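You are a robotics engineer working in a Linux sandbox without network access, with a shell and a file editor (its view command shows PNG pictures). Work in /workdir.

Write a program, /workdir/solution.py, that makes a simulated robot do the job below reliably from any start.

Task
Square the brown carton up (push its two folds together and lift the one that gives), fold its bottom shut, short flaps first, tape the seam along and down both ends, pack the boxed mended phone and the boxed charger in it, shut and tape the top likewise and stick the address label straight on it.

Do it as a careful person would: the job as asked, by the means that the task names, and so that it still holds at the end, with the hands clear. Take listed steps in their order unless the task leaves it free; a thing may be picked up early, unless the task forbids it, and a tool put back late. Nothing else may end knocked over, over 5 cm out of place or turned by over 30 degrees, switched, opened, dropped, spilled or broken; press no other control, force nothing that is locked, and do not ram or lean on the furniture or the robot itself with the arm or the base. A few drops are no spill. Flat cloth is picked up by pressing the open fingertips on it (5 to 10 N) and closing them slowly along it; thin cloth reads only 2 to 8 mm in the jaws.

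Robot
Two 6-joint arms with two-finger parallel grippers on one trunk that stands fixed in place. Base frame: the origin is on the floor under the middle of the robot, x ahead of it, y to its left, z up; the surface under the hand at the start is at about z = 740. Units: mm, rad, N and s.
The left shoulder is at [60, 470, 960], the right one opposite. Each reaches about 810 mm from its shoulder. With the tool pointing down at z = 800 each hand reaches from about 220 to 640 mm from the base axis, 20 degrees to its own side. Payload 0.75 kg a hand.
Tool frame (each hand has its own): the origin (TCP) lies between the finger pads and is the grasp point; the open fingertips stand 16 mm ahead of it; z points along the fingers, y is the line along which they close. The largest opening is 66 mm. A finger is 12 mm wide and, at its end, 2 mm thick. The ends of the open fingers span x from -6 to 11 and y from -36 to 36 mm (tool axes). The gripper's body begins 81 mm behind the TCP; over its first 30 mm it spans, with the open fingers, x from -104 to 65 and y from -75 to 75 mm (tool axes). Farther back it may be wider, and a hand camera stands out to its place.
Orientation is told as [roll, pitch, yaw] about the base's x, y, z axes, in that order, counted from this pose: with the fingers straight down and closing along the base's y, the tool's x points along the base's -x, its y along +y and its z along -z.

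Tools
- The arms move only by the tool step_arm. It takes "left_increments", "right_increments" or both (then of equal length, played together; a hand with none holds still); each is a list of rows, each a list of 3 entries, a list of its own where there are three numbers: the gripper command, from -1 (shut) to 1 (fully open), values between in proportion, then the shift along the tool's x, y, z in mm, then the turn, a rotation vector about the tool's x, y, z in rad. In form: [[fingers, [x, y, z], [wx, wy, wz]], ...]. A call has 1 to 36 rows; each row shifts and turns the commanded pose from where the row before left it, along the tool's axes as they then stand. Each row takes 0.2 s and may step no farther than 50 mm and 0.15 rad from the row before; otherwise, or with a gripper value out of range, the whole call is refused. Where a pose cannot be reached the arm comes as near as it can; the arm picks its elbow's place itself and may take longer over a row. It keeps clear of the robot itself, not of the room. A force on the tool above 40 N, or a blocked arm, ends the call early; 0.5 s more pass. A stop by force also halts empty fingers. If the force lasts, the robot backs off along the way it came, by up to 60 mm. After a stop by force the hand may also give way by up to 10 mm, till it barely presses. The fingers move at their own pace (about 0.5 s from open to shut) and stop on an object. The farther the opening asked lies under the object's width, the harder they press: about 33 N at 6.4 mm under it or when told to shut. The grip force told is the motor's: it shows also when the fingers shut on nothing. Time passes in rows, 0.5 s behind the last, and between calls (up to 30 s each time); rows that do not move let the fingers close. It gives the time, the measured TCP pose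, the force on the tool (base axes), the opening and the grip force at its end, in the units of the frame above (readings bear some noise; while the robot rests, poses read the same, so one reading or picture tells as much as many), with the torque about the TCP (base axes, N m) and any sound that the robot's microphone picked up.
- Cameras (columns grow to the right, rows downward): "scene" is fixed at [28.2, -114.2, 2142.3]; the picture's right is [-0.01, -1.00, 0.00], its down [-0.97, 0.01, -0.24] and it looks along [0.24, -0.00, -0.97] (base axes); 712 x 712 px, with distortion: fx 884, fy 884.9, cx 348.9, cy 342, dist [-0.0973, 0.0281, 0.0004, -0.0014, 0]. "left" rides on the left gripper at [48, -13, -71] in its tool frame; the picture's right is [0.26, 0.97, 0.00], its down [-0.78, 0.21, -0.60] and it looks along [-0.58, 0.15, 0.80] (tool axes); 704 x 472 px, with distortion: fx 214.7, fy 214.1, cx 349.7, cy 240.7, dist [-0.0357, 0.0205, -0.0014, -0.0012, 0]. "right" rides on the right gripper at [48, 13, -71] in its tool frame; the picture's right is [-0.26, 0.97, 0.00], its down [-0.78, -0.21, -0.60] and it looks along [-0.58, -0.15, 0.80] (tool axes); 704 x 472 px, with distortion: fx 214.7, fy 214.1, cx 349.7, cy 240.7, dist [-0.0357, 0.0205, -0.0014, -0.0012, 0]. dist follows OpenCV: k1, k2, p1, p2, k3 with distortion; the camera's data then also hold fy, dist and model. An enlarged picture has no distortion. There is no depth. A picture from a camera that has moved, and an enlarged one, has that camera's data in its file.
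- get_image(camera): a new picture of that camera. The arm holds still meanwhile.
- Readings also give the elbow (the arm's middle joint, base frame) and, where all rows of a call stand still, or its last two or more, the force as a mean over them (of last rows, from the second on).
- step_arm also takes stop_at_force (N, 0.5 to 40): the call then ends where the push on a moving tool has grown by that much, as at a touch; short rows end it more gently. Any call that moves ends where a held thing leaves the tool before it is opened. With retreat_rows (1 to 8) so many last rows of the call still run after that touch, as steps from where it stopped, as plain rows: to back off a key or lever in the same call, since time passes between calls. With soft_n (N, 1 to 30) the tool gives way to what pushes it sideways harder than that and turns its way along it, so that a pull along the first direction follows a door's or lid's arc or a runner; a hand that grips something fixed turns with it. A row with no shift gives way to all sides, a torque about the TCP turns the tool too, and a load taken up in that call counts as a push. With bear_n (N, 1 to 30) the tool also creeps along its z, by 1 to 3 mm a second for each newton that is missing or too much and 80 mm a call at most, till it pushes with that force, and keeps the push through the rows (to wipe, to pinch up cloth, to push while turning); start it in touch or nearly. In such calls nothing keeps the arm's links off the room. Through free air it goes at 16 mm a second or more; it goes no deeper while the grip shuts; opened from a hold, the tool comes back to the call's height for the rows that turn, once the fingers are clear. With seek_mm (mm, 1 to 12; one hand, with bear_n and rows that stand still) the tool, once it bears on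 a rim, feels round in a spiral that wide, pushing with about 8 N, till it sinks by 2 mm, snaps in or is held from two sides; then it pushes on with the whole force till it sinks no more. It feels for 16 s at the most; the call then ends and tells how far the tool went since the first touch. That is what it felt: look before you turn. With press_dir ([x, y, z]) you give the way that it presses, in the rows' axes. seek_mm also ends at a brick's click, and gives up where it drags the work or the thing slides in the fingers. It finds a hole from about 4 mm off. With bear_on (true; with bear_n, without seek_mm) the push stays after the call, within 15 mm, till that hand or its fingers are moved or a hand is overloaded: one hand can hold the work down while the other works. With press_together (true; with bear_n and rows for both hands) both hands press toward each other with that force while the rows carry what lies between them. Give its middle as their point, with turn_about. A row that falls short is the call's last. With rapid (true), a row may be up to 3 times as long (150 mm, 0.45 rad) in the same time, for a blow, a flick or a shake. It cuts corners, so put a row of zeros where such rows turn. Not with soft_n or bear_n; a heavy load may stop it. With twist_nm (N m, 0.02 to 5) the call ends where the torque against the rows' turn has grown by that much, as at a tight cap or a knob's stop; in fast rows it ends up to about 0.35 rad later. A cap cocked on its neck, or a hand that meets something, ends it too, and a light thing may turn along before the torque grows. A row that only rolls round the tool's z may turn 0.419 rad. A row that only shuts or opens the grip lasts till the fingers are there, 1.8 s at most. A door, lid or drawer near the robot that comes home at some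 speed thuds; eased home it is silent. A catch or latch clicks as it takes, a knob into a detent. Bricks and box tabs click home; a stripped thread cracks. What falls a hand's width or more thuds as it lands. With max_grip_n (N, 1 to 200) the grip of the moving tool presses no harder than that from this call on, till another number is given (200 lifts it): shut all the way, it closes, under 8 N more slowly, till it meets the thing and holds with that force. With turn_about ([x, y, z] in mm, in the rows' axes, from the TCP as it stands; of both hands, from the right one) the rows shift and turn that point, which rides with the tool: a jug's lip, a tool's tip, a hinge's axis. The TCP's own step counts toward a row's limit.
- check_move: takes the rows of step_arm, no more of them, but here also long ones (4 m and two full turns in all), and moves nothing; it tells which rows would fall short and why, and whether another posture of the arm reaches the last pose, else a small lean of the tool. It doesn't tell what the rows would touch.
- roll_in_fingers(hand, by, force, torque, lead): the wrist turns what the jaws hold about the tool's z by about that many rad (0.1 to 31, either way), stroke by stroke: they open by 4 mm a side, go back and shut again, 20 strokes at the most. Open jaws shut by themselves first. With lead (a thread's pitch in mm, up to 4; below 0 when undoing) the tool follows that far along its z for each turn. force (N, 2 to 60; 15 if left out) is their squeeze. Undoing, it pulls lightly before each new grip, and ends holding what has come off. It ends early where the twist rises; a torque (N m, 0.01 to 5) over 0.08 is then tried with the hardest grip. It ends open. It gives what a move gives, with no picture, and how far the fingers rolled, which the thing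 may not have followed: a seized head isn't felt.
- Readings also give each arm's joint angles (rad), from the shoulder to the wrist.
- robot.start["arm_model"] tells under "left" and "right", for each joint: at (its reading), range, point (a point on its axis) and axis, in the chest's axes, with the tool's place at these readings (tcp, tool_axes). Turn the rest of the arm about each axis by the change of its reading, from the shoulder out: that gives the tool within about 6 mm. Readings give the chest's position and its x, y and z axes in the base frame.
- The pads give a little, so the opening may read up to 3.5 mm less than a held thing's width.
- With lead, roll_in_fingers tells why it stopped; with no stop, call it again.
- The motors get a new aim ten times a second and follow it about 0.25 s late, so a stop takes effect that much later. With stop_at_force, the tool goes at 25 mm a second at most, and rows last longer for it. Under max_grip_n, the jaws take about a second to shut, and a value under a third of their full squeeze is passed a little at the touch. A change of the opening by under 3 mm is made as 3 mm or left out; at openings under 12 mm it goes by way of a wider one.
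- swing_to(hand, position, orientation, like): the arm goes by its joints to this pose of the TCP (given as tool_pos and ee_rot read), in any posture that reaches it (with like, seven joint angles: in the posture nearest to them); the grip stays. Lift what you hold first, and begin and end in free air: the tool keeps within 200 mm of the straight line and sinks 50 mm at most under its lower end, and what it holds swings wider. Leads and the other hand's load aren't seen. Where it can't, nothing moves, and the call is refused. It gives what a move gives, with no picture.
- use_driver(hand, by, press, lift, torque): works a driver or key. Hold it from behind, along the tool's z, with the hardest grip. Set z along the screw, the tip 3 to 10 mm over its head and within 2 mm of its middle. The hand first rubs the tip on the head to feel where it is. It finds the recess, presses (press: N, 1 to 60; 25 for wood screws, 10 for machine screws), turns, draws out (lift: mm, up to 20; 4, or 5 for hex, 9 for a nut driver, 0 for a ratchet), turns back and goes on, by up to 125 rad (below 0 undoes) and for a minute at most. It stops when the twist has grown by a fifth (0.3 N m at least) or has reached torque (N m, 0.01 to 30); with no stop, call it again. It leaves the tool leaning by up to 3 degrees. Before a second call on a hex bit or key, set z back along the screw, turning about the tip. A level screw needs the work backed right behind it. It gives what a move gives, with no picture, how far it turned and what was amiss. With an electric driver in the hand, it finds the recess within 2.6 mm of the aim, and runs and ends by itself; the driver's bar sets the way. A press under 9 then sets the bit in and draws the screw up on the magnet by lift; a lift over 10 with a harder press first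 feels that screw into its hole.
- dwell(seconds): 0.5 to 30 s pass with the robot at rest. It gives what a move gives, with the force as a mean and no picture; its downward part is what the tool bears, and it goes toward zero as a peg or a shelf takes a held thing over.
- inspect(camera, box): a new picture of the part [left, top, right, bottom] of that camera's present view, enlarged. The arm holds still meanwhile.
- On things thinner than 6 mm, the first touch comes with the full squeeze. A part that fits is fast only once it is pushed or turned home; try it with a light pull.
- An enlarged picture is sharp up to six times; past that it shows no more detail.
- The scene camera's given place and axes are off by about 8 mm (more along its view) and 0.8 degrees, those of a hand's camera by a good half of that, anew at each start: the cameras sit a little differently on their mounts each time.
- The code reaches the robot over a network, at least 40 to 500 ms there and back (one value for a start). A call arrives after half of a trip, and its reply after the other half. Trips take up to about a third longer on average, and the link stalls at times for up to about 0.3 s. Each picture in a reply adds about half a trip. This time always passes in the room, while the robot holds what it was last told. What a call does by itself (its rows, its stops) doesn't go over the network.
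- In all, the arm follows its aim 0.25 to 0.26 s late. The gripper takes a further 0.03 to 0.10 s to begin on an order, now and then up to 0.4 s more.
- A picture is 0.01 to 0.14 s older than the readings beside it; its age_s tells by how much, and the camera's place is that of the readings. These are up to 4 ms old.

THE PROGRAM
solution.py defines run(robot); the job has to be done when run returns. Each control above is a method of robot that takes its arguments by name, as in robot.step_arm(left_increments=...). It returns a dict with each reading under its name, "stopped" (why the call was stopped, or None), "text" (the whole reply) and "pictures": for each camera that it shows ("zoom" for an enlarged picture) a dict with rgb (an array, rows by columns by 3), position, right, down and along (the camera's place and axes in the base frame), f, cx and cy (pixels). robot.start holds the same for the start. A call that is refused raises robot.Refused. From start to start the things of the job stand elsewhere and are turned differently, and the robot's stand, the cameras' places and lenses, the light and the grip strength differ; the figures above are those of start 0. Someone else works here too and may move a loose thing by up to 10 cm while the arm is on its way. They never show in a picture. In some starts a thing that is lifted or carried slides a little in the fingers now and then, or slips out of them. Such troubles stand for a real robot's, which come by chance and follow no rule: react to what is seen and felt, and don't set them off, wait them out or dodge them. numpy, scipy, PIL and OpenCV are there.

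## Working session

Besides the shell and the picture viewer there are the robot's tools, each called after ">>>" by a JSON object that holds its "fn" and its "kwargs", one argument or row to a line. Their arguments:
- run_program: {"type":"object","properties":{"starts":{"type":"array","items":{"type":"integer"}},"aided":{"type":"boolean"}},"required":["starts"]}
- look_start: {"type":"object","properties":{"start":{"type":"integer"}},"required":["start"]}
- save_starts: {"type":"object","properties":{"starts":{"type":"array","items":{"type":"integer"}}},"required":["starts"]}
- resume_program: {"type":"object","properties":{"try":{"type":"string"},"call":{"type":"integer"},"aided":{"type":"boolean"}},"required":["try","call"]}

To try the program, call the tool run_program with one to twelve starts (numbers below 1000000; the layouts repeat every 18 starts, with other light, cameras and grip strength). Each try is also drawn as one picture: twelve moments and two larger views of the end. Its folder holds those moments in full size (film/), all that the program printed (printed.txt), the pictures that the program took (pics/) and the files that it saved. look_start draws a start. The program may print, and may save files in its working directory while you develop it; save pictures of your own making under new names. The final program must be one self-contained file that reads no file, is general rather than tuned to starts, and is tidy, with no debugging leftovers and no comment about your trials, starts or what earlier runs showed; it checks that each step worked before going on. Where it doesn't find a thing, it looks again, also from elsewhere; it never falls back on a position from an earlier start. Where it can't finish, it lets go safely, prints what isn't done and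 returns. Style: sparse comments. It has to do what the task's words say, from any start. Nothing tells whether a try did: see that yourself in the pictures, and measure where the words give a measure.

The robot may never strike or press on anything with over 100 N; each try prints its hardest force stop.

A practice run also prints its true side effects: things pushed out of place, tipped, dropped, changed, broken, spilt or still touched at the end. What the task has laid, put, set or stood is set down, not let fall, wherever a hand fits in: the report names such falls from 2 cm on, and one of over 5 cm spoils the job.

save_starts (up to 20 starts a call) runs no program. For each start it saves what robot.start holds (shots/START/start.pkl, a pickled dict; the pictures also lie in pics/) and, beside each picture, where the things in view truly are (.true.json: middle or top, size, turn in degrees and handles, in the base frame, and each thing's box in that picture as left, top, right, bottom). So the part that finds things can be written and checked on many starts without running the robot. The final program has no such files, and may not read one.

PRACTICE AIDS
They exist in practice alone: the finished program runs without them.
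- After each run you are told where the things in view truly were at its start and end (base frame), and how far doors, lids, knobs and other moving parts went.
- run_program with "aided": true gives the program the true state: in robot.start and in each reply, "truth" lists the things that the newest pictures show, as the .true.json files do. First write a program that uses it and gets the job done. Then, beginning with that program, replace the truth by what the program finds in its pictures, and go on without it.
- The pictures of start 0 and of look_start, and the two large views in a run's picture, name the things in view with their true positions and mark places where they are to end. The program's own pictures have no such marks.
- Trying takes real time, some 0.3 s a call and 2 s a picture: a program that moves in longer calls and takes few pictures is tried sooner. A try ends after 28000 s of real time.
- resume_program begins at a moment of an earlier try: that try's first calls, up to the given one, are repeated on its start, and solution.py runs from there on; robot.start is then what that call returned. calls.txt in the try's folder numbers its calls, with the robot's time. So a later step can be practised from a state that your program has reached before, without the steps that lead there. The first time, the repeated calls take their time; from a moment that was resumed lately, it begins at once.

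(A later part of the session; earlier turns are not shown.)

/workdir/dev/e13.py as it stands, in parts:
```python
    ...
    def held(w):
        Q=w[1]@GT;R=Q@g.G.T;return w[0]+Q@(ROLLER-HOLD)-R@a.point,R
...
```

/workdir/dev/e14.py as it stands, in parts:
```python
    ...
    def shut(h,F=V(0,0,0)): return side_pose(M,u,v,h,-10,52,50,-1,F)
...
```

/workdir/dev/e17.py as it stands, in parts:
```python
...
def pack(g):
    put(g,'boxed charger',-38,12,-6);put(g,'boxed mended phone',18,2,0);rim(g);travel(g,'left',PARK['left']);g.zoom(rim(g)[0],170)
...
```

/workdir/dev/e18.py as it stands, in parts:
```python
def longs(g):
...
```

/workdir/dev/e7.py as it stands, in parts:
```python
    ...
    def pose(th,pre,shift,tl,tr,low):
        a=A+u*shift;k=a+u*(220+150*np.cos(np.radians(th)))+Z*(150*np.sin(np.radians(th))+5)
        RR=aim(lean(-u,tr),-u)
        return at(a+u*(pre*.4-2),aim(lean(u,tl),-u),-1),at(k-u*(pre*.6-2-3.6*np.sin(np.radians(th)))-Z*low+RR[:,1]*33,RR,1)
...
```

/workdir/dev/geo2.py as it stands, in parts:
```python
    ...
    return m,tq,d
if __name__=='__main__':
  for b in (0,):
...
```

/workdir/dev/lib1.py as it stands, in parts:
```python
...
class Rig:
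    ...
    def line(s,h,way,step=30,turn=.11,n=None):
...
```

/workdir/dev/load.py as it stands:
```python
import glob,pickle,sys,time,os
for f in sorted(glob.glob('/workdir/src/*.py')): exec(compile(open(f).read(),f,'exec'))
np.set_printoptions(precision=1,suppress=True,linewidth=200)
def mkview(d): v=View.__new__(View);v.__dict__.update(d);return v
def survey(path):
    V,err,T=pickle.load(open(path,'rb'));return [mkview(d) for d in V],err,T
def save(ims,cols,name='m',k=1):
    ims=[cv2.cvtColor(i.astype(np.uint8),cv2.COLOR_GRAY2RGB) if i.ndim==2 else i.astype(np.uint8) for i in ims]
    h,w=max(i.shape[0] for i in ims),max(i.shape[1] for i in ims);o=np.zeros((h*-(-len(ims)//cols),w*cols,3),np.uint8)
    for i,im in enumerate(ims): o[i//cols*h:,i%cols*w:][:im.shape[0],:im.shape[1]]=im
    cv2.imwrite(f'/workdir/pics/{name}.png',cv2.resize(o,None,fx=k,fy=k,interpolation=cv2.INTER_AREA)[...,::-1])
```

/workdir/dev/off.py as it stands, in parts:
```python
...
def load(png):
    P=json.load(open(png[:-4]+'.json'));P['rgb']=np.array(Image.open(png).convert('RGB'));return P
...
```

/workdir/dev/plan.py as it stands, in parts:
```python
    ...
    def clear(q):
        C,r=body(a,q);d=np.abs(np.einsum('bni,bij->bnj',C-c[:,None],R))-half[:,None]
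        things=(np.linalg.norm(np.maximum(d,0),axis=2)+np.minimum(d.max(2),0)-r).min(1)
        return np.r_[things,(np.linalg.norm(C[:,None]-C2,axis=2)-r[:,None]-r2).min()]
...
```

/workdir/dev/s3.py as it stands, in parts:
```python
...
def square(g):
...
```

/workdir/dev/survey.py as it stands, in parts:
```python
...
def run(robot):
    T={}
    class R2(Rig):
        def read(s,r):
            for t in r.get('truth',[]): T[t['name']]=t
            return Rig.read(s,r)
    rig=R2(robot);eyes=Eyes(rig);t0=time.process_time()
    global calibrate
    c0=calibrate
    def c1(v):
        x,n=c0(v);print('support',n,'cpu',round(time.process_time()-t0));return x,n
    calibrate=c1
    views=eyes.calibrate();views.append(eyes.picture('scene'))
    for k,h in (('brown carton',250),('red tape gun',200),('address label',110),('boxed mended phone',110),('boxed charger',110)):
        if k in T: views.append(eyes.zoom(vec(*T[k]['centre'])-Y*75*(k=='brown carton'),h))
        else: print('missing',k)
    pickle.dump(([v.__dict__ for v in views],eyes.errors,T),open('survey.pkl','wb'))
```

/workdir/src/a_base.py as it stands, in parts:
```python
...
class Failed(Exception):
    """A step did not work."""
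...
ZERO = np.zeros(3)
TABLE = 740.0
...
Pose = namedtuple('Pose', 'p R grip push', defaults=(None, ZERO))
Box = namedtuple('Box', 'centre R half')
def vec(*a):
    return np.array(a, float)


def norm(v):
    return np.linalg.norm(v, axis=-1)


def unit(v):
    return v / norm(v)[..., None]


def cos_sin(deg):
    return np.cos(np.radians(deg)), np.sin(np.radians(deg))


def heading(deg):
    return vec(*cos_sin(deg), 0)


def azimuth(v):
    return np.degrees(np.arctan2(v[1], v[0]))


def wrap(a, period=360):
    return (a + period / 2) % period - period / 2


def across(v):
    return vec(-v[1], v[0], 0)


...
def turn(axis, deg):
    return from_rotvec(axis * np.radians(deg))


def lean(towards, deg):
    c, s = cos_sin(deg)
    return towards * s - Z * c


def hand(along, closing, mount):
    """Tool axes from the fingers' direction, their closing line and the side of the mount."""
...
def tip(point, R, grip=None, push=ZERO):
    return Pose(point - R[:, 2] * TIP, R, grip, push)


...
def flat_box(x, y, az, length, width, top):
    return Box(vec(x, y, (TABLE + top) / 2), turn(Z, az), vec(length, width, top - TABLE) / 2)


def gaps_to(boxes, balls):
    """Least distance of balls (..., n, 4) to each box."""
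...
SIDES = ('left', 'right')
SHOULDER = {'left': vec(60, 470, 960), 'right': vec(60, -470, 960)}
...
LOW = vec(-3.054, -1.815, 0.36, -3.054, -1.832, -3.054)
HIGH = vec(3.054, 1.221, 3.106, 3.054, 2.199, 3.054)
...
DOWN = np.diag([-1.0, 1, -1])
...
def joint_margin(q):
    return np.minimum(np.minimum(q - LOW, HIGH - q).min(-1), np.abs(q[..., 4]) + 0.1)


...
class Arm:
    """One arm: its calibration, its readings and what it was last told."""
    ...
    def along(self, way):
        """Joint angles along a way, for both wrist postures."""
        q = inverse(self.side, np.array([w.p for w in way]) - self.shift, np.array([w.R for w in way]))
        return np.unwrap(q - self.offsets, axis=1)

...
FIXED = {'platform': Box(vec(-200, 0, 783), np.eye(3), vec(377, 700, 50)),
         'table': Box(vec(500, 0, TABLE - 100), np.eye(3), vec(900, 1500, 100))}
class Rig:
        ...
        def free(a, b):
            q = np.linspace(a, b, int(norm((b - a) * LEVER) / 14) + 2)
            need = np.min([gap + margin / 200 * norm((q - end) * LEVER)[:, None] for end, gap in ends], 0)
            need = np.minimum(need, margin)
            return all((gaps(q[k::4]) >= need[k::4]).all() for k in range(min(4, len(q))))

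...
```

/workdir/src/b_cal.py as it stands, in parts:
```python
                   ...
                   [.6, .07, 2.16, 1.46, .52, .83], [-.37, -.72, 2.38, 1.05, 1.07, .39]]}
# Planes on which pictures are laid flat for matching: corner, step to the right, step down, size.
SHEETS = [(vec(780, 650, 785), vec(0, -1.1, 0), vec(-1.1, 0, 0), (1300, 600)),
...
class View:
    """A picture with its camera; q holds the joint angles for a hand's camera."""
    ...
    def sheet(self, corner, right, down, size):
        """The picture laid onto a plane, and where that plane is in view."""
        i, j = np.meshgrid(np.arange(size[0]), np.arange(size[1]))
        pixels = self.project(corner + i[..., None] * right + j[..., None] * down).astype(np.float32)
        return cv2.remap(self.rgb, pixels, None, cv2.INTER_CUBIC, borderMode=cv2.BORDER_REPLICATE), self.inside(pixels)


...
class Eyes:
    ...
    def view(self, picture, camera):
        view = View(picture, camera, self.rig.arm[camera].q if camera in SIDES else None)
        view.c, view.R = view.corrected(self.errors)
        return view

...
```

```bash
cd /workdir && cat > src/c_things.py <<'EOF'


# ------------------------------------------------------------------ things

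CARD, FLAP, SHORT_FLAP = 3.6, 75.5, 73.0
HALF_LONG, HALF_WIDE, HALF_HIGH = 110.0, 75.0, 50.5
RIM_UPRIGHT = TABLE + 2 * HALF_HIGH + 1.5
RIM_ON_FLAPS = TABLE + 2 * HALF_HIGH + FLAP
FLOOR = TABLE + 8
ITEMS = {'charger': vec(85, 50, 30), 'phone': vec(140, 45, 50)}
LABEL, LABEL_HEIGHT = vec(114, 76), 75.0

# The gun's axes: from the handle's end towards the head, towards the roll, and off the side plate.
ROLLER, ROLL, GRASP, GUN_MIDDLE = vec(295, -33.5, 0), vec(189, 27, 0), vec(112, 0, 0), vec(153.5, 17, 0)
GUN_HALF, GUN_WEIGHT = vec(153.5, 62.5, 29), 4.3

Frame = namedtuple('Frame', 'p R')
SQUARE_HOLD = Frame(-DOWN @ GRASP, DOWN)


class Placed:
    """A carton's place on the table: u runs along its long walls, v across them."""

    @property
    def u(self):
        return heading(self.az)

    @property
    def v(self):
        return heading(self.az + 90)

    def at(self, along, aside=0, up=0):
        return vec(self.x, self.y, self.level + up) + self.u * along + self.v * aside

    def off(self, other):
        return max(np.hypot(self.x - other.x, self.y - other.y), 2 * abs(wrap(self.az - other.az, 180)))


class Lying(Placed, namedtuple('Lying', 'x y az angle')):
    """On the long wall whose middle is at x, y; the walls' angle is 2 when flat and 90 when square."""
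    level = TABLE

    def fold(self, angle):
        c, s = cos_sin(angle)
        return self.at(HALF_LONG + 2 * HALF_WIDE * c, 0, 2 * HALF_WIDE * s)

    def hull(self):
        c, s = np.multiply(cos_sin(self.angle), HALF_WIDE)
        return Box(self.at(c, 0, s + 2), turn(Z, self.az), vec(HALF_LONG + abs(c) + CARD * s / HALF_WIDE, HALF_HIGH + FLAP, s + CARD))


class Standing(Placed, namedtuple('Standing', 'x y az level shorts longs skew', defaults=((0, 0), (0, 0), 0))):
    """On end, with the rim at level; the upper flaps' angles (-u, +u and -v, +v) are 0 upright and 90 shut."""

    def hull(self):
        top = self.level + max(CARD, FLAP * cos_sin(min(self.shorts + self.longs, key=abs))[0] + 2)
        splay = max(0, -FLAP * cos_sin(min(self.longs))[1])
        return flat_box(self.x, self.y, self.az, 2 * (HALF_LONG + CARD), 2 * (HALF_WIDE + CARD + splay), top)


def gun_box(gun):
    return Box(gun.p + gun.R @ GUN_MIDDLE, gun.R, GUN_HALF)


def gun_balls(held=SQUARE_HOLD):
    balls = np.array([(s, 0, 0, 16) for s in (10, 35, 60, 85)] + [(*ROLL + heading(a) * 30, 36) for a in range(0, 360, 60)]
                     + [(255, -10, 0, 32), (293, -30, -12, 19), (293, -30, 12, 19)], float)
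    return np.c_[held.p + balls[:, :3] @ held.R.T, balls[:, 3]]


def feeder_box(label):
    return flat_box(*(label.p + label.R[:, 0] * 26)[:2], azimuth(label.R[:, 0]), 118, 120, TABLE + LABEL_HEIGHT)


def outline(box, spacing=30):
    """Points along a box's edges, as balls without a radius."""
    points = []
    for k in range(3):
        t = np.linspace(-1, 1, int(2 * box.half[k] / spacing) + 2)
        points += [np.roll(np.c_[t, np.full((len(t), 2), corner)], k, 1) for corner in product((-1, 1), repeat=2)]
    points = box.centre + np.vstack(points) * box.half @ box.R.T
    return np.c_[points, np.zeros(len(points))]


# -------------------------------------------------------------- hand poses

def drag_pose(flat, height=0, force=0):
    return tip(flat.at(110, 0, 11 + height), hand(-Z, flat.u, flat.v), 1.0, -Z * force)


def fold_poses(flat, angle, squeeze, left_lean, right_lean, mount):
    """The left fingertip on the table behind one fold, a right finger's pad against the other."""
    u = flat.u
    R = hand(lean(-u, right_lean), u, flat.v)
    pad = flat.fold(angle) + Z * 5 - u * (0.6 * squeeze - 2)
    return (tip(flat.at(0.4 * squeeze - HALF_LONG - 2), hand(lean(u, left_lean), u, flat.v * mount), -1.0),
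            tip(pad + R[:, 1] * 33, R, 1.0))


# Walls' angle, how much closer than the folds the hands are sent, and the hands' leans.
RAISING = [(7, 28, 28, 12), (14, 28, 28, 14), (22, 24, 28, 16), (30, 20, 28, 16), (40, 14, 28, 16),
           (50, 10, 30, 16), (60, 7, 33, 14), (70, 6, 38, 12), (80, 5, 42, 10), (88, 5, 45, 8)]


def top_pose(flat, angle, press, tilt=12):
    """One right fingertip on the upper long wall."""
    R = hand(lean(flat.u, tilt), flat.u, flat.v)
    return tip(flat.fold(angle) - flat.u * 67 + Z * (2 * CARD - press) - R[:, 1] * 33, R, 1.0)


def clamp_poses(middle, axis, half, gap, back, closing, tilt):
    """Both hands' fingertips against two opposite walls; the left hand pushes along the axis."""
    c, s = cos_sin(tilt)
    return tuple(tip(middle - d * (half + CARD + gap + 6 * abs(s)), hand(d * c - back[0] * s, closing, back[1]), 0.3)
                 for d in (axis, -axis))


def carried(start, goal, t, height):
    x, y = (1 - t) * start[:2] + t * vec(goal.x, goal.y)
    return vec(x, y, height)


def stand_pose(tube, goal, angle, height, t=0.0, gap=-6):
    """The tube, clamped by its end walls and tipped so that its bottom comes up: hand poses and its hull."""
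    R = turn(Z, tube.az + t * (goal.az - tube.az)) @ turn(X, -angle)
    middle = carried(tube.at(HALF_WIDE * cos_sin(tube.angle)[0]), goal, t, TABLE + height)
    back = R @ unit(Z - Y)
    return (clamp_poses(middle + R @ vec(0, -15, 25), R[:, 0], HALF_LONG, gap, (back, back), R @ (Y + Z), 10),
            Box(middle, R, vec(HALF_LONG + CARD, HALF_HIGH + FLAP, HALF_WIDE + CARD)))


STANDING_UP = [(0, 78.6, 0), (0, 100, 0), (15, 135, 0.1), (30, 155, 0.3), (45, 165, 0.5), (60, 165, 0.7), (75, 160, 0.9),
               (90, 140, 1), (90, 126, 1)]


def flip_pose(carton, goal, angle, height, t=0.0, gap=-6):
    """The carton, clamped by its long walls and rolled over: hand poses and its hull."""
    R = turn(Z, carton.az + t * (goal.az - carton.az)) @ turn(Y, -angle)
    middle, up = carried(carton.at(0), goal, t, TABLE + height), R[:, 2]
    return (clamp_poses(middle - up * 5, -R[:, 1], HALF_WIDE, gap, (up, -up), R[:, 0], 12 - 24 * angle / 180),
            Box(middle - up * 36, R, vec(HALF_LONG + CARD, HALF_WIDE + CARD, 90)))


FLIPPING = [(0, 126, 0), (0, 150, 0), (0, 195, 0), (15, 200, 0.1), (30, 200, 0.2), (45, 200, 0.3), (90, 190, 0.6),
            (135, 165, 0.9), (160, 125, 1), (180, 69, 1), (180, 54, 1)]


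def short_poses(carton, angle, radius=40, off=0):
    c, s = cos_sin(angle)
    tilt = np.interp(angle, [0, 90, 120, 150, 170], [32, 18, 12, 2, 0])
    return tuple(tip(carton.at(0, 20, -CARD) + out * HALF_LONG + (Z * c - out * s) * radius + (out * c + Z * s) * (4 + off),
                     hand(lean(-out, tilt) + carton.v * 0.18, carton.u, carton.v), -1.0) for out in (-carton.u, carton.u))


def long_poses(carton, angle, radius=46, off=0):
    c, s = cos_sin(angle)
    return tuple(tip(carton.at(0) + out * HALF_WIDE + (Z * c - out * s) * radius + (out * c + Z * s) * (5 + off),
                     hand(lean(-out, 42), carton.v, carton.u), -1.0) for out in (carton.v, -carton.v))


def splay_poses(carton, aside, up, tilt):
    return tuple(tip(carton.at(0, 0, up) + out * aside, hand(lean(-out, tilt), carton.u, out), 0.3)
                 for out in (carton.v, -carton.v))


SPLAYING = [(60, 120, 25), (44, 90, 25), (44, 52, 25), (62, 52, 22), (89, 53, 12), (107, 45, 8), (118, 35, 8),
            (107, 45, 8), (89, 53, 12), (75, 110, 15), (110, 140, 15)]


def swivel_pose(carton, goal, flap, mount, t, height=0, grip=-1.0, along=0):
    """A long flap (0: -v, 1: +v) pinched to drag the carton round to the goal: hand pose and its hull."""
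    x, y, az = (1 - t) * vec(*carton[:3]) + t * vec(*goal[:3])
    now = carton._replace(x=x, y=y, az=az)
    out = now.v * (2 * flap - 1)
    c, s = cos_sin(carton.longs[flap])
    up = Z * c - out * s
    point = now.at(along) + out * (HALF_WIDE + CARD / 2) + up * (50 + height)
    return tip(point, hand(-up, out, across(out) * mount), grip), now.hull()


def item_pose(centre, forward_, half, grip=None):
    """From above across the item's width, leaning a little along its length."""
    return tip(centre + forward_ * 10 + Z * (half[2] - 16), hand(lean(forward_, 12), across(forward_), forward_), grip)


def hold_pose(carton, height=0, force=0, aside=False):
    """Two left fingertips on the long flaps: astride the seam, or beside it to let the roller by."""
    d = heading(carton.az + (-85 if aside else -42))
    point = carton.at(-20, 54, 7 + height) if aside else carton.at(-45, 0, 7 + height)
    return tip(point, hand(lean(d, 45), across(d), Z), 1.0, -(Z + carton.u * 0.15 * aside) * force)


def gun_pose(roller, axes, held, grip=None, push=ZERO):
    R = axes @ held.R.T
    return Pose(roller - R @ (held.p + held.R @ ROLLER), R, grip, push)


def lift_way(gun, held=SQUARE_HOLD):
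    """Rolls the gun up on its head, since it would swing in the fingers if it were lifted flat."""
    way = []
    for roll, pitch, yaw, *shift in [(0, 0, 0), (0, 6, 0), (15, 14, 0), (30, 20, -4), (45, 24, -8), (55, 26, -12), (62, 28, -16),
                                     (65, 30, -20, -20, 10, 35), (80, 50, -25, -70, 60, 100), (90, 75, -25, -110, 130, 170)]:
        axes = gun.R @ turn(Z, yaw) @ turn(Y, pitch) @ turn(X, roll)
        low = 29 * abs(axes[2, 2]) + 12 * norm(axes[2, :2])
        way.append(gun_pose(vec(*(gun.p + gun.R @ ROLLER)[:2], TABLE + low) + vec(*shift or ZERO), axes, held))
    return way


def roller_pose(carton, held, along, up, tilt, push=ZERO):
    """The roller on the seam's line, with the gun hanging in the seam's plane."""
    s = lean(carton.u, tilt)
    return gun_pose(carton.at(along, 0, up), np.c_[s, np.cross(-carton.v, s), -carton.v], held, -1.0, push)


TAPING = [(138, -25, 0), (138, -58, 0), (124, -58, 0), (124, 24, 0), (30, 16, 3), (-50, 16, 16), (-108, 17, 22), (-122, 17, 45),
          (-131, 3, 66), (-133, -18, 64), (-125, -54, 54), (-125, -55, 38), (-145, -50, 40), (-150, 30, 40), (-100, 80, 20)]


def label_pose(centre, long_axis, skew, depth, height, pitch, grip=None):
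    """The fingers one above the other at the label's free end, and turned by skew against it."""
    d = turn(Z, skew) @ long_axis
    c, s = cos_sin(pitch)
    return tip(centre - long_axis * (LABEL[0] / 2 - 15) + d * (depth - 15) + Z * height, hand(d * c - Z * s, Z, across(d)), grip)


def dab_pose(carton, along, aside, height, force=0):
    return tip(carton.at(along, aside, 8 + height), hand(lean(carton.v, 25), carton.u, Z), -0.2, -Z * force)
EOF
cat > src/d_plan.py <<'EOF'


# ---------------------------------------------------------------- planning

Layout = namedtuple('Layout', 'flat items gun label boxes front free')
Spots = namedtuple('Spots', 'flat stood bottom flipped pack top')
PREFERRED = Spots(Lying(365, -120, -90, 2), Standing(390, -110, -90, RIM_ON_FLAPS), Standing(375, -160, 0, RIM_ON_FLAPS),
                  Standing(370, -110, 0, RIM_UPRIGHT), Standing(340, 0, -90, RIM_UPRIGHT, longs=(-20, -20)),
                  Standing(380, -150, 0, RIM_UPRIGHT))
SPLAYED, LABEL_ASIDE, LABEL_SKEWS = (-20, -20), 30, (0, -10, -20)


def shortfall(value, wanted, unit_):
    return (np.maximum(wanted - value, 0) / unit_) ** 2


class Planner:
    """Chooses where on the table each stage is done, so that the hands reach it and keep off things."""

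    def __init__(self, rig, layout):
        self.arm, self.layout = rig.arm, layout
        self.boxes = dict(layout.boxes, platform=FIXED['platform'], gun=gun_box(layout.gun))
        self.swept = []

    def way(self, side, way, load=None, grip=None, skip=(), more=()):
        """The cost of a hand's way: little room in the joints, or little room to things."""
        arm = self.arm[side]
        q = max(arm.along(way), key=lambda q: joint_margin(q).min())
        balls = arm.balls(q, way[0].grip if grip is None else grip, load).reshape(-1, 4)
        self.swept.append(balls)
        boxes = [box for name, box in self.boxes.items() if name not in skip] + list(more)
        return shortfall(joint_margin(q).min(), 0.25, 0.08) + shortfall(gaps_to(boxes, balls), 20, 8).sum()

    def ways(self, pairs):
        return sum(self.way(side, way) for side, way in zip(SIDES, zip(*pairs)))

    def bodies(self, hulls):
        balls = np.vstack([outline(hull) for hull in hulls])
        self.swept.append(balls)
        return shortfall(gaps_to(self.boxes.values(), balls), 20, 6).sum()

    def rests(self, carton, overhang):
        near = outline(carton.hull(), 999)[:, 0].min()
        return self.bodies([carton.hull()]) + shortfall(near, self.layout.front - overhang, 8)

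    def mount(self, cost):
        """The cheaper of the two ways to turn the hand about its fingers, and its cost."""
        mark = len(self.swept)
        best = min((1, -1), key=lambda mount: cost(mount) - 0.2 * mount)
        del self.swept[mark:]
        return best, cost(best)

    def fold_mount(self, flat):
        return self.mount(lambda mount: self.ways([fold_poses(flat, *k, mount) for k in [(2, -20, 28, 12)] + RAISING[3::3]]))

    def swivel_mount(self, side, carton, goal, flap):
        return self.mount(lambda mount: self.way(side, [swivel_pose(carton, goal, flap, mount, t, 60 * (t in (0, 1)))[0]
                                                        for t in np.linspace(0, 1, 5)]))

    def label_skew(self, carton):
        label, place = self.layout.label, carton.at(0, LABEL_ASIDE, CARD)
        costs = [self.way('left', [label_pose(label.p, label.R[:, 0], skew, *k, 0) for k in ((-30, 50, 30), (15, 0, 15))], skip=['feeder'])
                 + self.way('left', [label_pose(place, carton.u, skew, *k, 24, -0.6) for k in ((15, 70), (15, 5), (-30, 30))])
                 + abs(skew) / 40 for skew in LABEL_SKEWS]
        return LABEL_SKEWS[np.argmin(costs)], min(costs)

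    def squaring(self, flat):
        start = self.layout.flat
        slide = [Lying(*(1 - t) * vec(*start) + t * vec(*flat)) for t in (0.5, 1)]
        return (self.fold_mount(flat)[1] + self.rests(flat, 35) + self.bodies([k.hull() for k in slide]) / 4
                + self.way('right', [drag_pose(flat, 60), top_pose(flat, 90, 0), top_pose(flat, 131, 8)]))

    def standing(self, flat, stood):
        tube = flat._replace(angle=90)
        keys = [(0, 78.6, 0, 35)] + STANDING_UP[::2] + [(90, 126, 1, 40)]
        poses, hulls = zip(*[stand_pose(tube, stood, *k) for k in keys])
        return self.ways(poses) + self.bodies(hulls)

    def shorts(self, carton):
        return self.ways([short_poses(carton, *k) for k in ((0, 60, 35), (90,), (170,))]) + self.rests(carton, 10)

    def swivel(self, side, carton, goal, flap):
        hulls = [swivel_pose(carton, goal, flap, 1, t)[1] for t in np.linspace(0, 1, 7)[1:-1]]
        near = min(outline(hull, 999)[:, 0].min() for hull in hulls)
        return self.swivel_mount(side, carton, goal, flap)[1] + self.bodies(hulls) + shortfall(near, self.layout.front - 25, 8)

    def sealing(self, carton):
        way = [roller_pose(carton, SQUARE_HOLD, *k) for k in TAPING]
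        stretch = max(norm((pose.p - SHOULDER['right'])[:2]) for pose in way)
        return (self.ways([long_poses(carton, *k) for k in ((-20, 55, 45), (90,))]) + self.rests(carton, 0)
                + self.way('left', [hold_pose(carton, 58), hold_pose(carton), hold_pose(carton, aside=True)])
                + self.way('right', way, gun_balls(), skip=['gun']) + shortfall(-stretch, -585, 12))

    def flipping(self, bottom, flipped):
        keys = [(0, 126, 0, 18)] + FLIPPING[2::2] + [(180, 54, 1, 25)]
        poses, hulls = zip(*[flip_pose(bottom, flipped, *k) for k in keys])
        return (self.ways(poses) + self.bodies(hulls) + self.rests(flipped._replace(longs=SPLAYED), 10)
                + self.ways([splay_poses(flipped, *k) for k in SPLAYING[:7:2]]))

    def packing(self, carton):
        half = ITEMS['phone'] / 2
        return self.shorts(carton) + self.way('left', [item_pose(carton.at(*k), carton.v, half, 1) for k in ((18, 0, 115), (38, 0, -70))])

    def labelling(self, carton):
        return self.sealing(carton) + self.label_skew(carton)[1] + self.way('right', [dab_pose(carton, a, LABEL_ASIDE, 40) for a in (-40, 40)])

    def stages(self):
        """Each stage's cost, with the spots that it depends on."""
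        return [(self.squaring, 0), (self.standing, 0, 1), (self.shorts, 1),
                (lambda a, b: self.swivel('right', a, b, 0), 1, 2), (self.sealing, 2), (self.flipping, 2, 3),
                (lambda a, b: self.swivel('left', a._replace(longs=SPLAYED), b._replace(az=b.az + 180), 1), 3, 4),
                (self.packing, 4), (lambda a, b: self.swivel('left', a._replace(az=a.az + 180), b, 1), 4, 5), (self.labelling, 5)]

    def spots(self):
        spots, known = list(PREFERRED), {}

        def cost(k, spot):
            trial = spots[:k] + [spot] + spots[k + 1:]
            total = (spot.off(PREFERRED[k]) / 100) ** 2 + ((spot.az - PREFERRED[k].az) / 15) ** 2
            for i, (stage, *needs) in enumerate(self.stages()):
                if k in needs:
                    key = (i, *[trial[n] for n in needs])
                    if key not in known:
                        known[key] = stage(*key[1:])
                    total += known[key]
            self.swept.clear()
            return total

        for step in (40, 40, 20, 20, 10, 10):
            for k in range(len(spots)):
                for _ in range(3):
                    spot = spots[k]
                    spots[k] = min([spot] + [spot._replace(**{name: getattr(spot, name) + sign * step * scale})
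                                             for name, scale in (('x', 1), ('y', 1), ('az', 0.25)) for sign in (1, -1)],
                                   key=lambda s: cost(k, s))
                    if spots[k] is spot:
                        break
        return Spots(*spots)

    def work_room(self, spots):
        """Balls for all that the hands and the carton sweep before the items are packed."""
        self.swept.clear()
        for stage, *needs in self.stages()[:8]:
            stage(*[spots[n] for n in needs])
        balls = np.vstack(self.swept)
        return balls[balls[:, 2] - balls[:, 3] < TABLE + 90]

    def grasp(self, item, others):
        """The better way round to take an item, and its cost."""
        costs = [self.way('left', [item_pose(item.centre + Z * h, d, item.half, 1) for h in (80, 0)], more=others)
                 + 0.5 * (1 - d @ heading(-20)) for d in (item.R[:, 0], -item.R[:, 0])]
        return item.R[:, 0] * (1 - 2 * np.argmin(costs)), min(costs)

    def in_the_way(self, item, room, spots, others):
        return gaps_to([item], room)[0] < 15 or self.grasp(item, others + [spots.pack.hull()])[1] > 4

    def parking(self, item, room, spots, others):
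        """The nearest good place for an item that is out of the work's way."""
        things, best = list(self.boxes.values()) + others, (np.inf, None)
        places = [item._replace(centre=vec(x, y, item.centre[2]), R=turn(Z, az))
                  for x, y, az in product(range(210, 560, 20), range(40, 480, 20), (0, -45, -90, 45))]
        for place in sorted(places, key=lambda place: norm(place.centre - item.centre)):
            cost = norm(place.centre - item.centre) / 150
            if cost > best[0]:
                break
            rim = outline(place._replace(half=place.half + vec(8, 14, 0)), 15)
            if not self.layout.free(rim) or gaps_to(things, rim).min() < 5:
                continue
            cost += shortfall(gaps_to([place], room)[0], 25, 6) + shortfall(gaps_to(things, rim), 20, 10).sum()
            if cost < best[0]:
                best = min(best, (cost + self.grasp(place, others + [spots.pack.hull()])[1], place), key=lambda k: k[0])
        if best[1] is None:
            raise Failed('no room to set the boxes aside')
        return best[1]
EOF
cat > dev/layouts.py <<'EOF'
exec(open('/workdir/dev/load.py').read())
import json
def truth0(s):
    T={}
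    for f in sorted(glob.glob(f'/workdir/shots/{s}/pics/*.true.json')):
        t=json.load(open(f))
        for x in (t if isinstance(t,list) else t.get('things',t)): T[x['name']]=x
    return T
def leaflet_from(view):
    im,ok=view.sheet(vec(900,300,740),-Y*2,-X*2,(450,230));im=cv2.GaussianBlur(im.astype(np.float32),(0,0),1);return im
if __name__=='__main__':
    ims=[]
    for s in (0,1,2,3,4,5,11,12,13,15):
        v=View(pickle.load(open(f'/workdir/shots/{s}/start.pkl','rb'))['pictures']['scene'],'scene');T=truth0(s)
        im=v.sheet(vec(900,300,740),-Y*2,-X*2,(500,400))[0].copy()
        for x in range(200,900,100): cv2.line(im,(0,(900-x)//2),(499,(900-x)//2),(255,0,0));cv2.putText(im,str(x),(0,(900-x)//2),0,.4,(0,0,255))
        for y in range(-600,300,100): cv2.line(im,((300-y)//2,0),((300-y)//2,399),(255,0,0));cv2.putText(im,str(y),((300-y)//2,395),0,.4,(0,255,255))
        cv2.putText(im,str(s),(470,20),0,.6,(0,0,255),2);ims.append(im)
        print(s,{k:(T[k]['centre'],T[k]['yaw']) for k in ('grey caddy','red tape gun','brown carton','leaflet') if k in T})
    save(ims[6:],2)
    for s in (6,7,8,9,10,14,16,17): T=truth0(s);print(s,{k:(T[k]['centre'],T[k]['yaw']) for k in ('grey caddy','red tape gun','leaflet','orange press pad') if k in T})
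EOF
python3 dev/layouts.py
```

```text
0 {'grey caddy': ([391.0, 440.0, 764.0], -90.0), 'red tape gun': ([394.0, -471.0, 769.0], 10.0), 'brown carton': ([395.0, -110.0, 742.0], -108.0)}
1 {'grey caddy': ([441.0, 390.0, 764.0], -90.0), 'red tape gun': ([444.0, -521.0, 769.0], 10.0), 'brown carton': ([366.0, -156.0, 742.0], -73.0)}
2 {'grey caddy': ([391.0, 540.0, 764.0], -90.0), 'brown carton': ([418.0, 47.0, 742.0], -93.0)}
3 {'grey caddy': ([491.0, 490.0, 764.0], -90.0), 'brown carton': ([480.0, -30.0, 742.0], -90.0)}
4 {'grey caddy': ([441.0, 440.0, 764.0], -90.0), 'red tape gun': ([444.0, -471.0, 769.0], 10.0), 'brown carton': ([503.0, -60.0, 742.0], -83.0)}
5 {'grey caddy': ([391.0, 440.0, 764.0], -90.0), 'red tape gun': ([394.0, -471.0, 769.0], 10.0), 'brown carton': ([355.0, -84.0, 742.0], -102.0)}
11 {'grey caddy': ([391.0, 390.0, 764.0], -90.0)}
12 {'grey caddy': ([441.0, 340.0, 764.0], -90.0), 'red tape gun': ([444.0, -571.0, 769.0], 10.0), 'brown carton': ([431.0, -226.0, 742.0], -98.0)}
13 {'grey caddy': ([341.0, 540.0, 764.0], -90.0), 'red tape gun': ([344.0, -371.0, 769.0], 10.0), 'brown carton': ([360.0, -23.0, 742.0], -78.0)}
15 {'grey caddy': ([491.0, 390.0, 764.0], -90.0), 'red tape gun': ([494.0, -521.0, 769.0], 10.0), 'brown carton': ([512.0, -139.0, 742.0], -91.0)}
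6 {'red tape gun': ([394.0, -571.0, 769.0], 10.0), 'leaflet': ([769.0, -285.0, 873.0], -90.0)}
7 {'red tape gun': ([444.0, -521.0, 769.0], 10.0), 'leaflet': ([771.0, -209.0, 873.0], -85.0)}
8 {'red tape gun': ([394.0, -571.0, 769.0], 10.0), 'leaflet': ([746.0, -313.0, 873.0], -98.0)}
9 {'red tape gun': ([444.0, -471.0, 769.0], 10.0), 'leaflet': ([745.0, -247.0, 873.0], -92.0)}
10 {'grey caddy': ([341.0, 390.0, 764.0], -90.0), 'leaflet': ([619.0, -195.0, 873.0], -89.0)}
14 {'grey caddy': ([341.0, 490.0, 764.0], -90.0), 'leaflet': ([662.0, -229.0, 873.0], -94.0)}
16 {'grey caddy': ([341.0, 490.0, 764.0], -90.0), 'leaflet': ([699.0, -163.0, 873.0], -92.0)}
17 {'red tape gun': ([394.0, -521.0, 769.0], 10.0), 'leaflet': ([716.0, -282.0, 873.0], -97.0)}
```

View /workdir/pics/m.png

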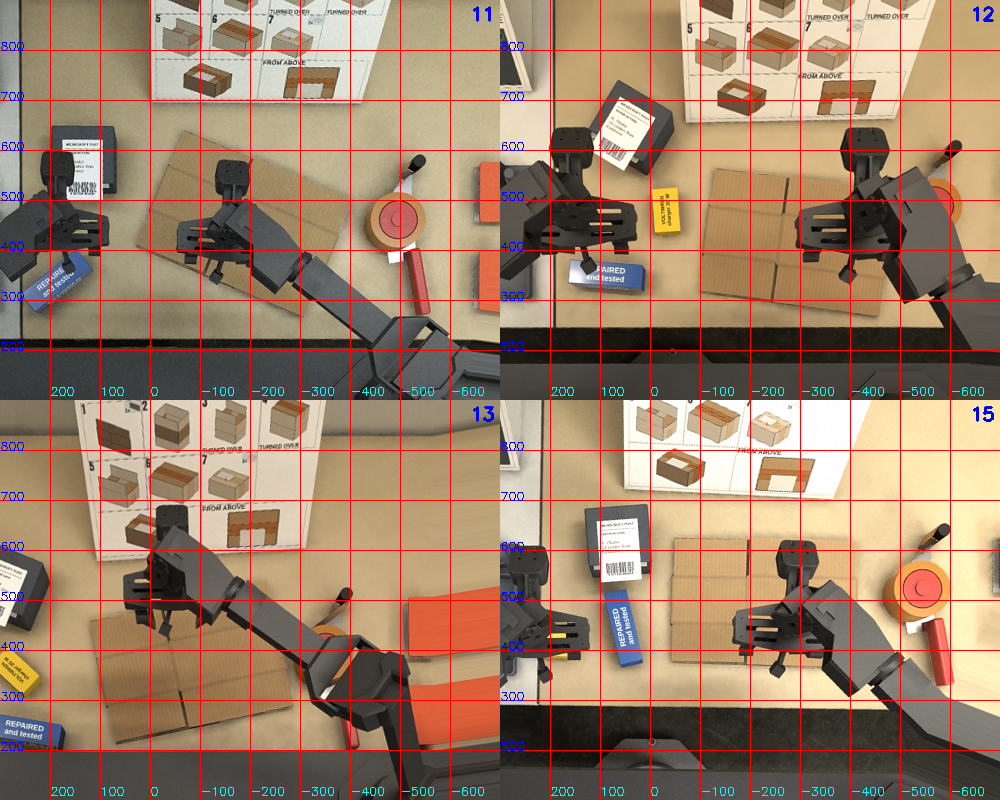

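```bash
cd /workdir && cat > dev/layouts.py <<'EOF'
exec(open('/workdir/dev/load.py').read())
import json
def truth0(s):
    T={}
    for f in sorted(glob.glob(f'/workdir/shots/{s}/pics/*.true.json')):
        t=json.load(open(f))
        for x in (t if isinstance(t,list) else t.get('things',t)): T[x['name']]=x
    return T
LEAF={0:(647,-265,-84),1:(662,-332,-97),2:(640,-92,-89),3:(777,-137,-90),4:(673,-162,-90),5:(605,-293,-91),11:(697,-210,-90),12:(660,-280,-89),13:(580,-105,-90),15:(712,-155,-93)}
def leaflet_box(x,y,az):
    R=turn(Z,az)@turn(Y,36);return Box(vec(x,y,TABLE)+R[:,2]*164+R[:,0]*20,R,vec(24,212,166))
def layout(s):
    T=truth0(s);g=vec(*T['red tape gun']['centre']) if 'red tape gun' in T else vec(*T['grey caddy']['centre'])+vec(3,-911,5)
    c=T.get('brown carton',{'centre':[478,-113,742],'yaw':-112});Q=turn(Z,10)
    if 'leaflet' in T: t=T['leaflet'];x,y,_=vec(*t['centre'])-heading(t['yaw']+90)*96;lf=(x,y,t['yaw'])
    else: lf=LEAF[s]
    t=T['address label'];label=Frame(vec(*t['centre']),turn(Z,t['yaw']+90))
    items={k:Box(vec(*T[n]['centre']),turn(Z,T[n]['yaw']),ITEMS[k]/2) for k,n in (('charger','boxed charger'),('phone','boxed mended phone'))}
    caddy=flat_box(g[0]-3,g[1]+911,0,270,225,790);front=g[0]-190
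    return Layout(Lying(*c['centre'][:2],c['yaw'],2),items,Frame(g-Q@GUN_MIDDLE,Q),label,dict(feeder=feeder_box(label),leaflet=leaflet_box(lf[0],lf[1],lf[2]+90),caddy=caddy),front,
        lambda pts:pts[:,0].min()>front-5)
class R0: arm={s:Arm(s) for s in SIDES}
for a in R0.arm.values(): a.aim=Pose(ZERO,DOWN,1.0)
if __name__=='__main__':
  for s in map(int,sys.argv[1:]) if sys.argv[1:] else range(18):
    L=layout(s);P=Planner(R0,L);t=time.time();S=P.spots()
    o=f'{s:2d} g{(L.gun.p+L.gun.R@GUN_MIDDLE)[:2].astype(int)} '+' '.join(f'{k.x:.0f},{k.y:.0f},{k.az:.0f}' for k in S)+' |'+' '.join(f'{st(*[S[n] for n in nd]):.0f}' for st,*nd in P.stages())+f' sk{P.label_skew(S.top)[0]}'
    room=P.work_room(S);items=dict(L.items)
    bad=[k for k in items if P.in_the_way(items[k],room,S,[b for n,b in items.items() if n!=k])]
    for k in bad:
        try: items[k]=P.parking(items[k],room,S,[b for n,b in items.items() if n!=k]);o+=f' {k[0]}{items[k].centre[:2].astype(int)}{azimuth(items[k].R[:,0]):.0f}/{gaps_to([items[k]],room)[0]:.0f}/{P.grasp(items[k],[S.pack.hull()])[1]:.0f}'
        except Failed as e: o+=f' {k} FAIL'
    print(o,f'{time.time()-t:.0f}s')
EOF
python3 dev/layouts.py
```

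```text
 0 g[ 394 -471] 365,-70,-92 390,-110,-90 375,-120,0 400,-70,0 340,0,-90 400,-160,-2 |0 0 0 0 3 2 0 0 0 2 sk-20 c[450 220]-45/26/0 p[290 260]0/25/0 2s
 1 g[ 444 -521] 365,-120,-90 390,-110,-90 375,-150,0 410,-100,0 370,10,-90 400,-160,-2 |0 0 0 0 0 0 0 0 0 2 sk-20 c[370 220]-90/25/1 3s
 2 g[ 394 -371] 365,-140,-90 390,-110,-90 375,-150,0 410,-90,0 340,0,-90 400,-160,-2 |80 11 0 0 0 43 0 0 0 2 sk-20 c[430 240]0/29/0 p[290 260]0/32/0 2s
 3 g[ 494 -421] 375,-40,-90 420,-90,-90 415,-160,-2 440,-90,0 440,50,-92 410,-160,0 |9 0 0 0 4 43 0 1 1 5 sk-20 p[390 260]-45/7/2 3s
 4 g[ 444 -471] 345,-80,-90 370,-130,-88 365,-120,2 410,-70,15 350,0,-85 400,-160,-2 |0 0 0 0 1 4 0 2 1 2 sk-20 c[430 280]0/55/26 p[410 280]0/17/7 4s
 5 g[ 394 -471] 365,-70,-95 370,-110,-90 365,-120,2 390,-100,5 320,0,-90 400,-160,-2 |0 0 0 0 1 4 0 0 0 2 sk-20 c[470 260]-90/56/0 p[310 260]0/16/0 4s
 6 g[ 394 -571] 355,-140,-90 350,-110,-90 375,-150,0 380,-150,5 320,-20,-95 400,-160,0 |0 0 0 0 0 0 1 0 2 3 sk-20 c[450 160]0/23/11 p[310 180]0/12/12 4s
 7 g[ 444 -521] 365,-120,-90 390,-110,-90 375,-150,0 410,-110,0 360,0,-90 400,-160,-2 |0 0 0 0 0 0 2 1 1 2 sk-20 c[470 200]-45/33/0 p[330 220]0/13/2 3s
 8 g[ 394 -571] 345,-120,-90 370,-110,-90 375,-150,0 380,-140,8 320,10,-80 390,-150,0 |0 0 0 0 0 0 0 0 0 4 sk-20 c[530 160]-90/65/0 p[410 180]0/9/30 4s
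 9 g[ 444 -471] 345,-80,-90 390,-110,-90 365,-120,2 400,-60,0 370,10,-90 400,-160,-2 |0 0 0 0 1 0 0 0 0 2 sk-20 c[490 200]-45/36/0 p[350 240]45/12/0 4s
10 g[ 344 -521] 355,-100,-88 330,-110,-90 375,-150,0 360,-100,8 320,-20,-92 360,-130,5 |1 0 0 0 0 2 4 3 3 29 sk-20 c[550 260]0/132/0 p[550 400]-90/203/0 4s
11 g[ 394 -521] 365,-110,-90 380,-110,-90 375,-150,0 390,-90,2 320,0,-88 400,-160,-2 |0 0 0 0 0 0 0 0 0 2 sk-20 c[430 200]-45/27/0 p[290 220]0/8/2 4s
12 g[ 444 -571] 365,-120,-90 390,-110,-90 375,-150,0 400,-120,2 370,10,-90 400,-160,-2 |0 0 0 0 0 0 0 0 0 2 sk-20 c[550 160]-90/50/0 p[350 180]0/4/40 4s
13 g[ 344 -371] 395,-120,-90 390,-110,-90 375,-150,0 380,-70,2 340,0,-90 390,-150,0 |80 11 0 0 0 43 0 0 0 5 sk-20 p[290 320]45/58/0 2s
14 g[ 344 -421] 335,-20,-88 400,-110,-90 375,-150,0 380,-130,5 330,-10,-95 380,-140,2 |4 2 0 0 0 43 0 0 0 7 sk-20 c[290 280]0/27/0 p[430 300]0/36/0 3s
15 g[ 494 -521] 395,-120,-90 420,-90,-90 415,-160,-2 440,-110,15 390,20,-90 420,-150,-2 |0 0 0 0 4 0 8 1 16 8 sk-20 c[550 200]-90/39/0 p[410 220]0/12/6 4s
16 g[ 344 -421] 325,-20,-90 400,-110,-90 375,-150,0 370,-120,5 340,0,-90 400,-160,-2 |4 2 0 0 0 44 0 0 0 11 sk-20 p[550 380]-90/157/0 3s
17 g[ 394 -521] 345,-120,-90 370,-90,-90 375,-150,0 380,-100,5 340,0,-90 400,-160,-2 |0 0 0 0 0 0 0 0 0 2 sk-20 c[330 200]45/24/1 p[310 180]45/-1/12 3s
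```

```bash
cd /workdir && cat > /tmp/t3.py <<'EOF'
exec(open('dev/layouts.py').read().split("if __name__")[0])
L=layout(6);P=Planner(R0,L);P.boxes={'platform':FIXED['platform']};a=R0.arm['right']
for level in (RIM_ON_FLAPS,RIM_UPRIGHT):
  for az in ((-30,-20,-10,0) if level>900 else (-10,0,10)):
    for x in ((320,350,380,410) if level>900 else (350,380,410)):
        o=f'{level:.0f} az{az} x{x}: '
        for y in (-150,-110,-70,-30,10):
            c=Standing(x,y,az,level);way=[roller_pose(c,SQUARE_HOLD,*k) for k in TAPING]
            q=max(a.along(way),key=lambda q:joint_margin(q).min());b=a.balls(q,-1,gun_balls())
            st=max(norm((p.p-SHOULDER['right'])[:2]) for p in way);m=np.minimum(q-LOW,HIGH-q).min(0)
            o+=f' | {joint_margin(q).min():5.2f} q{m.argmin()} {st:3.0f} {gaps_to([FIXED["platform"]],b).min():3.0f}'
        print(o)
EOF
python3 /tmp/t3.py
```

```text
916 az-30 x320:  | -1.11 q3 471  20 | -1.10 q3 502  20 | -1.11 q3 542  20 | -1.13 q3 582  20 | -1.18 q3 622  20
916 az-30 x350:  | -1.00 q3 497  38 | -1.00 q3 517  38 | -1.02 q3 544  38 | -1.06 q3 584  38 | -1.11 q3 624  38
916 az-30 x380:  | -0.87 q3 524  63 | -0.89 q3 543  63 | -0.92 q3 564  63 | -0.97 q3 587  63 | -1.04 q3 627  63
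916 az-30 x410:  | -0.73 q3 551  76 | -0.77 q3 569  76 | -0.82 q3 589  76 | -0.88 q3 612  76 | -0.96 q3 636  76
916 az-20 x320:  | -0.92 q3 496  18 | -0.88 q3 518  18 | -0.86 q3 542  18 | -0.87 q3 568  18 | -0.89 q3 596  18
916 az-20 x350:  | -0.74 q3 521  31 | -0.73 q3 543  31 | -0.73 q3 566  31 | -0.75 q3 591  31 | -0.78 q3 617  31
916 az-20 x380:  | -0.60 q3 548  55 | -0.60 q3 568  55 | -0.61 q3 590  55 | -0.62 q3 614  55 | -0.66 q3 640  55
916 az-20 x410:  | -0.44 q3 574  77 | -0.46 q3 593  77 | -0.49 q3 615  77 | -0.51 q3 638  77 | -0.55 q3 662  77
916 az-10 x320:  | -0.66 q3 518  18 | -0.61 q3 541  18 | -0.57 q3 567  18 | -0.55 q3 593  18 | -0.55 q3 622  18
916 az-10 x350:  | -0.48 q3 543  29 | -0.45 q3 565  29 | -0.43 q3 590  29 | -0.43 q3 616  29 | -0.43 q3 643  29
916 az-10 x380:  | -0.27 q3 569  51 | -0.28 q3 590  51 | -0.28 q3 613  51 | -0.29 q3 638  51 | -0.31 q3 665  51
916 az-10 x410:  | -0.06 q3 595  78 | -0.10 q3 615  78 | -0.13 q3 637  78 | -0.16 q3 661  78 | -0.18 q3 687  78
916 az0 x320:  | -0.34 q3 537  18 | -0.28 q3 562  18 | -0.24 q3 588  18 | -0.22 q3 616  18 | -0.20 q3 645  18
916 az0 x350:  | -0.03 q3 562  28 | -0.05 q3 585  28 | -0.05 q3 611  28 | -0.06 q3 638  28 | -0.06 q3 666  28
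916 az0 x380:  |  0.22 q2 586  51 |  0.18 q3 609  51 |  0.13 q3 634  51 |  0.10 q3 660  51 |  0.08 q3 687  51
916 az0 x410:  |  0.26 q2 612  78 |  0.37 q3 634  78 |  0.29 q3 657  78 |  0.24 q3 682  78 |  0.03 q2 709  78
842 az-10 x350:  | -0.41 q3 543  -9 | -0.39 q3 565  -9 | -0.38 q3 590  -9 | -0.38 q3 616  -9 | -0.38 q3 643  -9
842 az-10 x380:  | -0.24 q3 569   1 | -0.24 q3 590   1 | -0.25 q3 613   1 | -0.26 q3 638   1 | -0.27 q3 665   1
842 az-10 x410:  | -0.06 q3 595  13 | -0.10 q3 615  13 | -0.13 q3 637  13 | -0.15 q3 661  13 | -0.17 q3 687  13
842 az0 x350:  | -0.04 q3 562 -11 | -0.05 q3 585 -11 | -0.06 q3 611 -11 | -0.06 q3 638 -11 | -0.07 q3 666 -11
842 az0 x380:  |  0.19 q2 586   6 |  0.13 q3 609   6 |  0.09 q3 634   6 |  0.07 q3 660   6 |  0.05 q3 687   6
842 az0 x410:  |  0.22 q2 612  19 |  0.31 q1 634  19 |  0.24 q3 657  19 |  0.18 q1 682  19 |  0.07 q1 709  19
842 az10 x350:  |  0.05 q2 577  -9 |  0.18 q2 602  -9 |  0.30 q1 629  -9 |  0.23 q1 657  -9 |  0.12 q1 686  -9
842 az10 x380:  |  0.12 q2 601  10 |  0.22 q2 625  10 |  0.19 q1 651  10 |  0.08 q1 678  10 | -0.16 q2 706  10
842 az10 x410:  |  0.18 q1 626  19 |  0.11 q1 649  19 | -0.01 q1 674  19 | -0.16 q2 700  19 | -0.16 q2 727  19
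```

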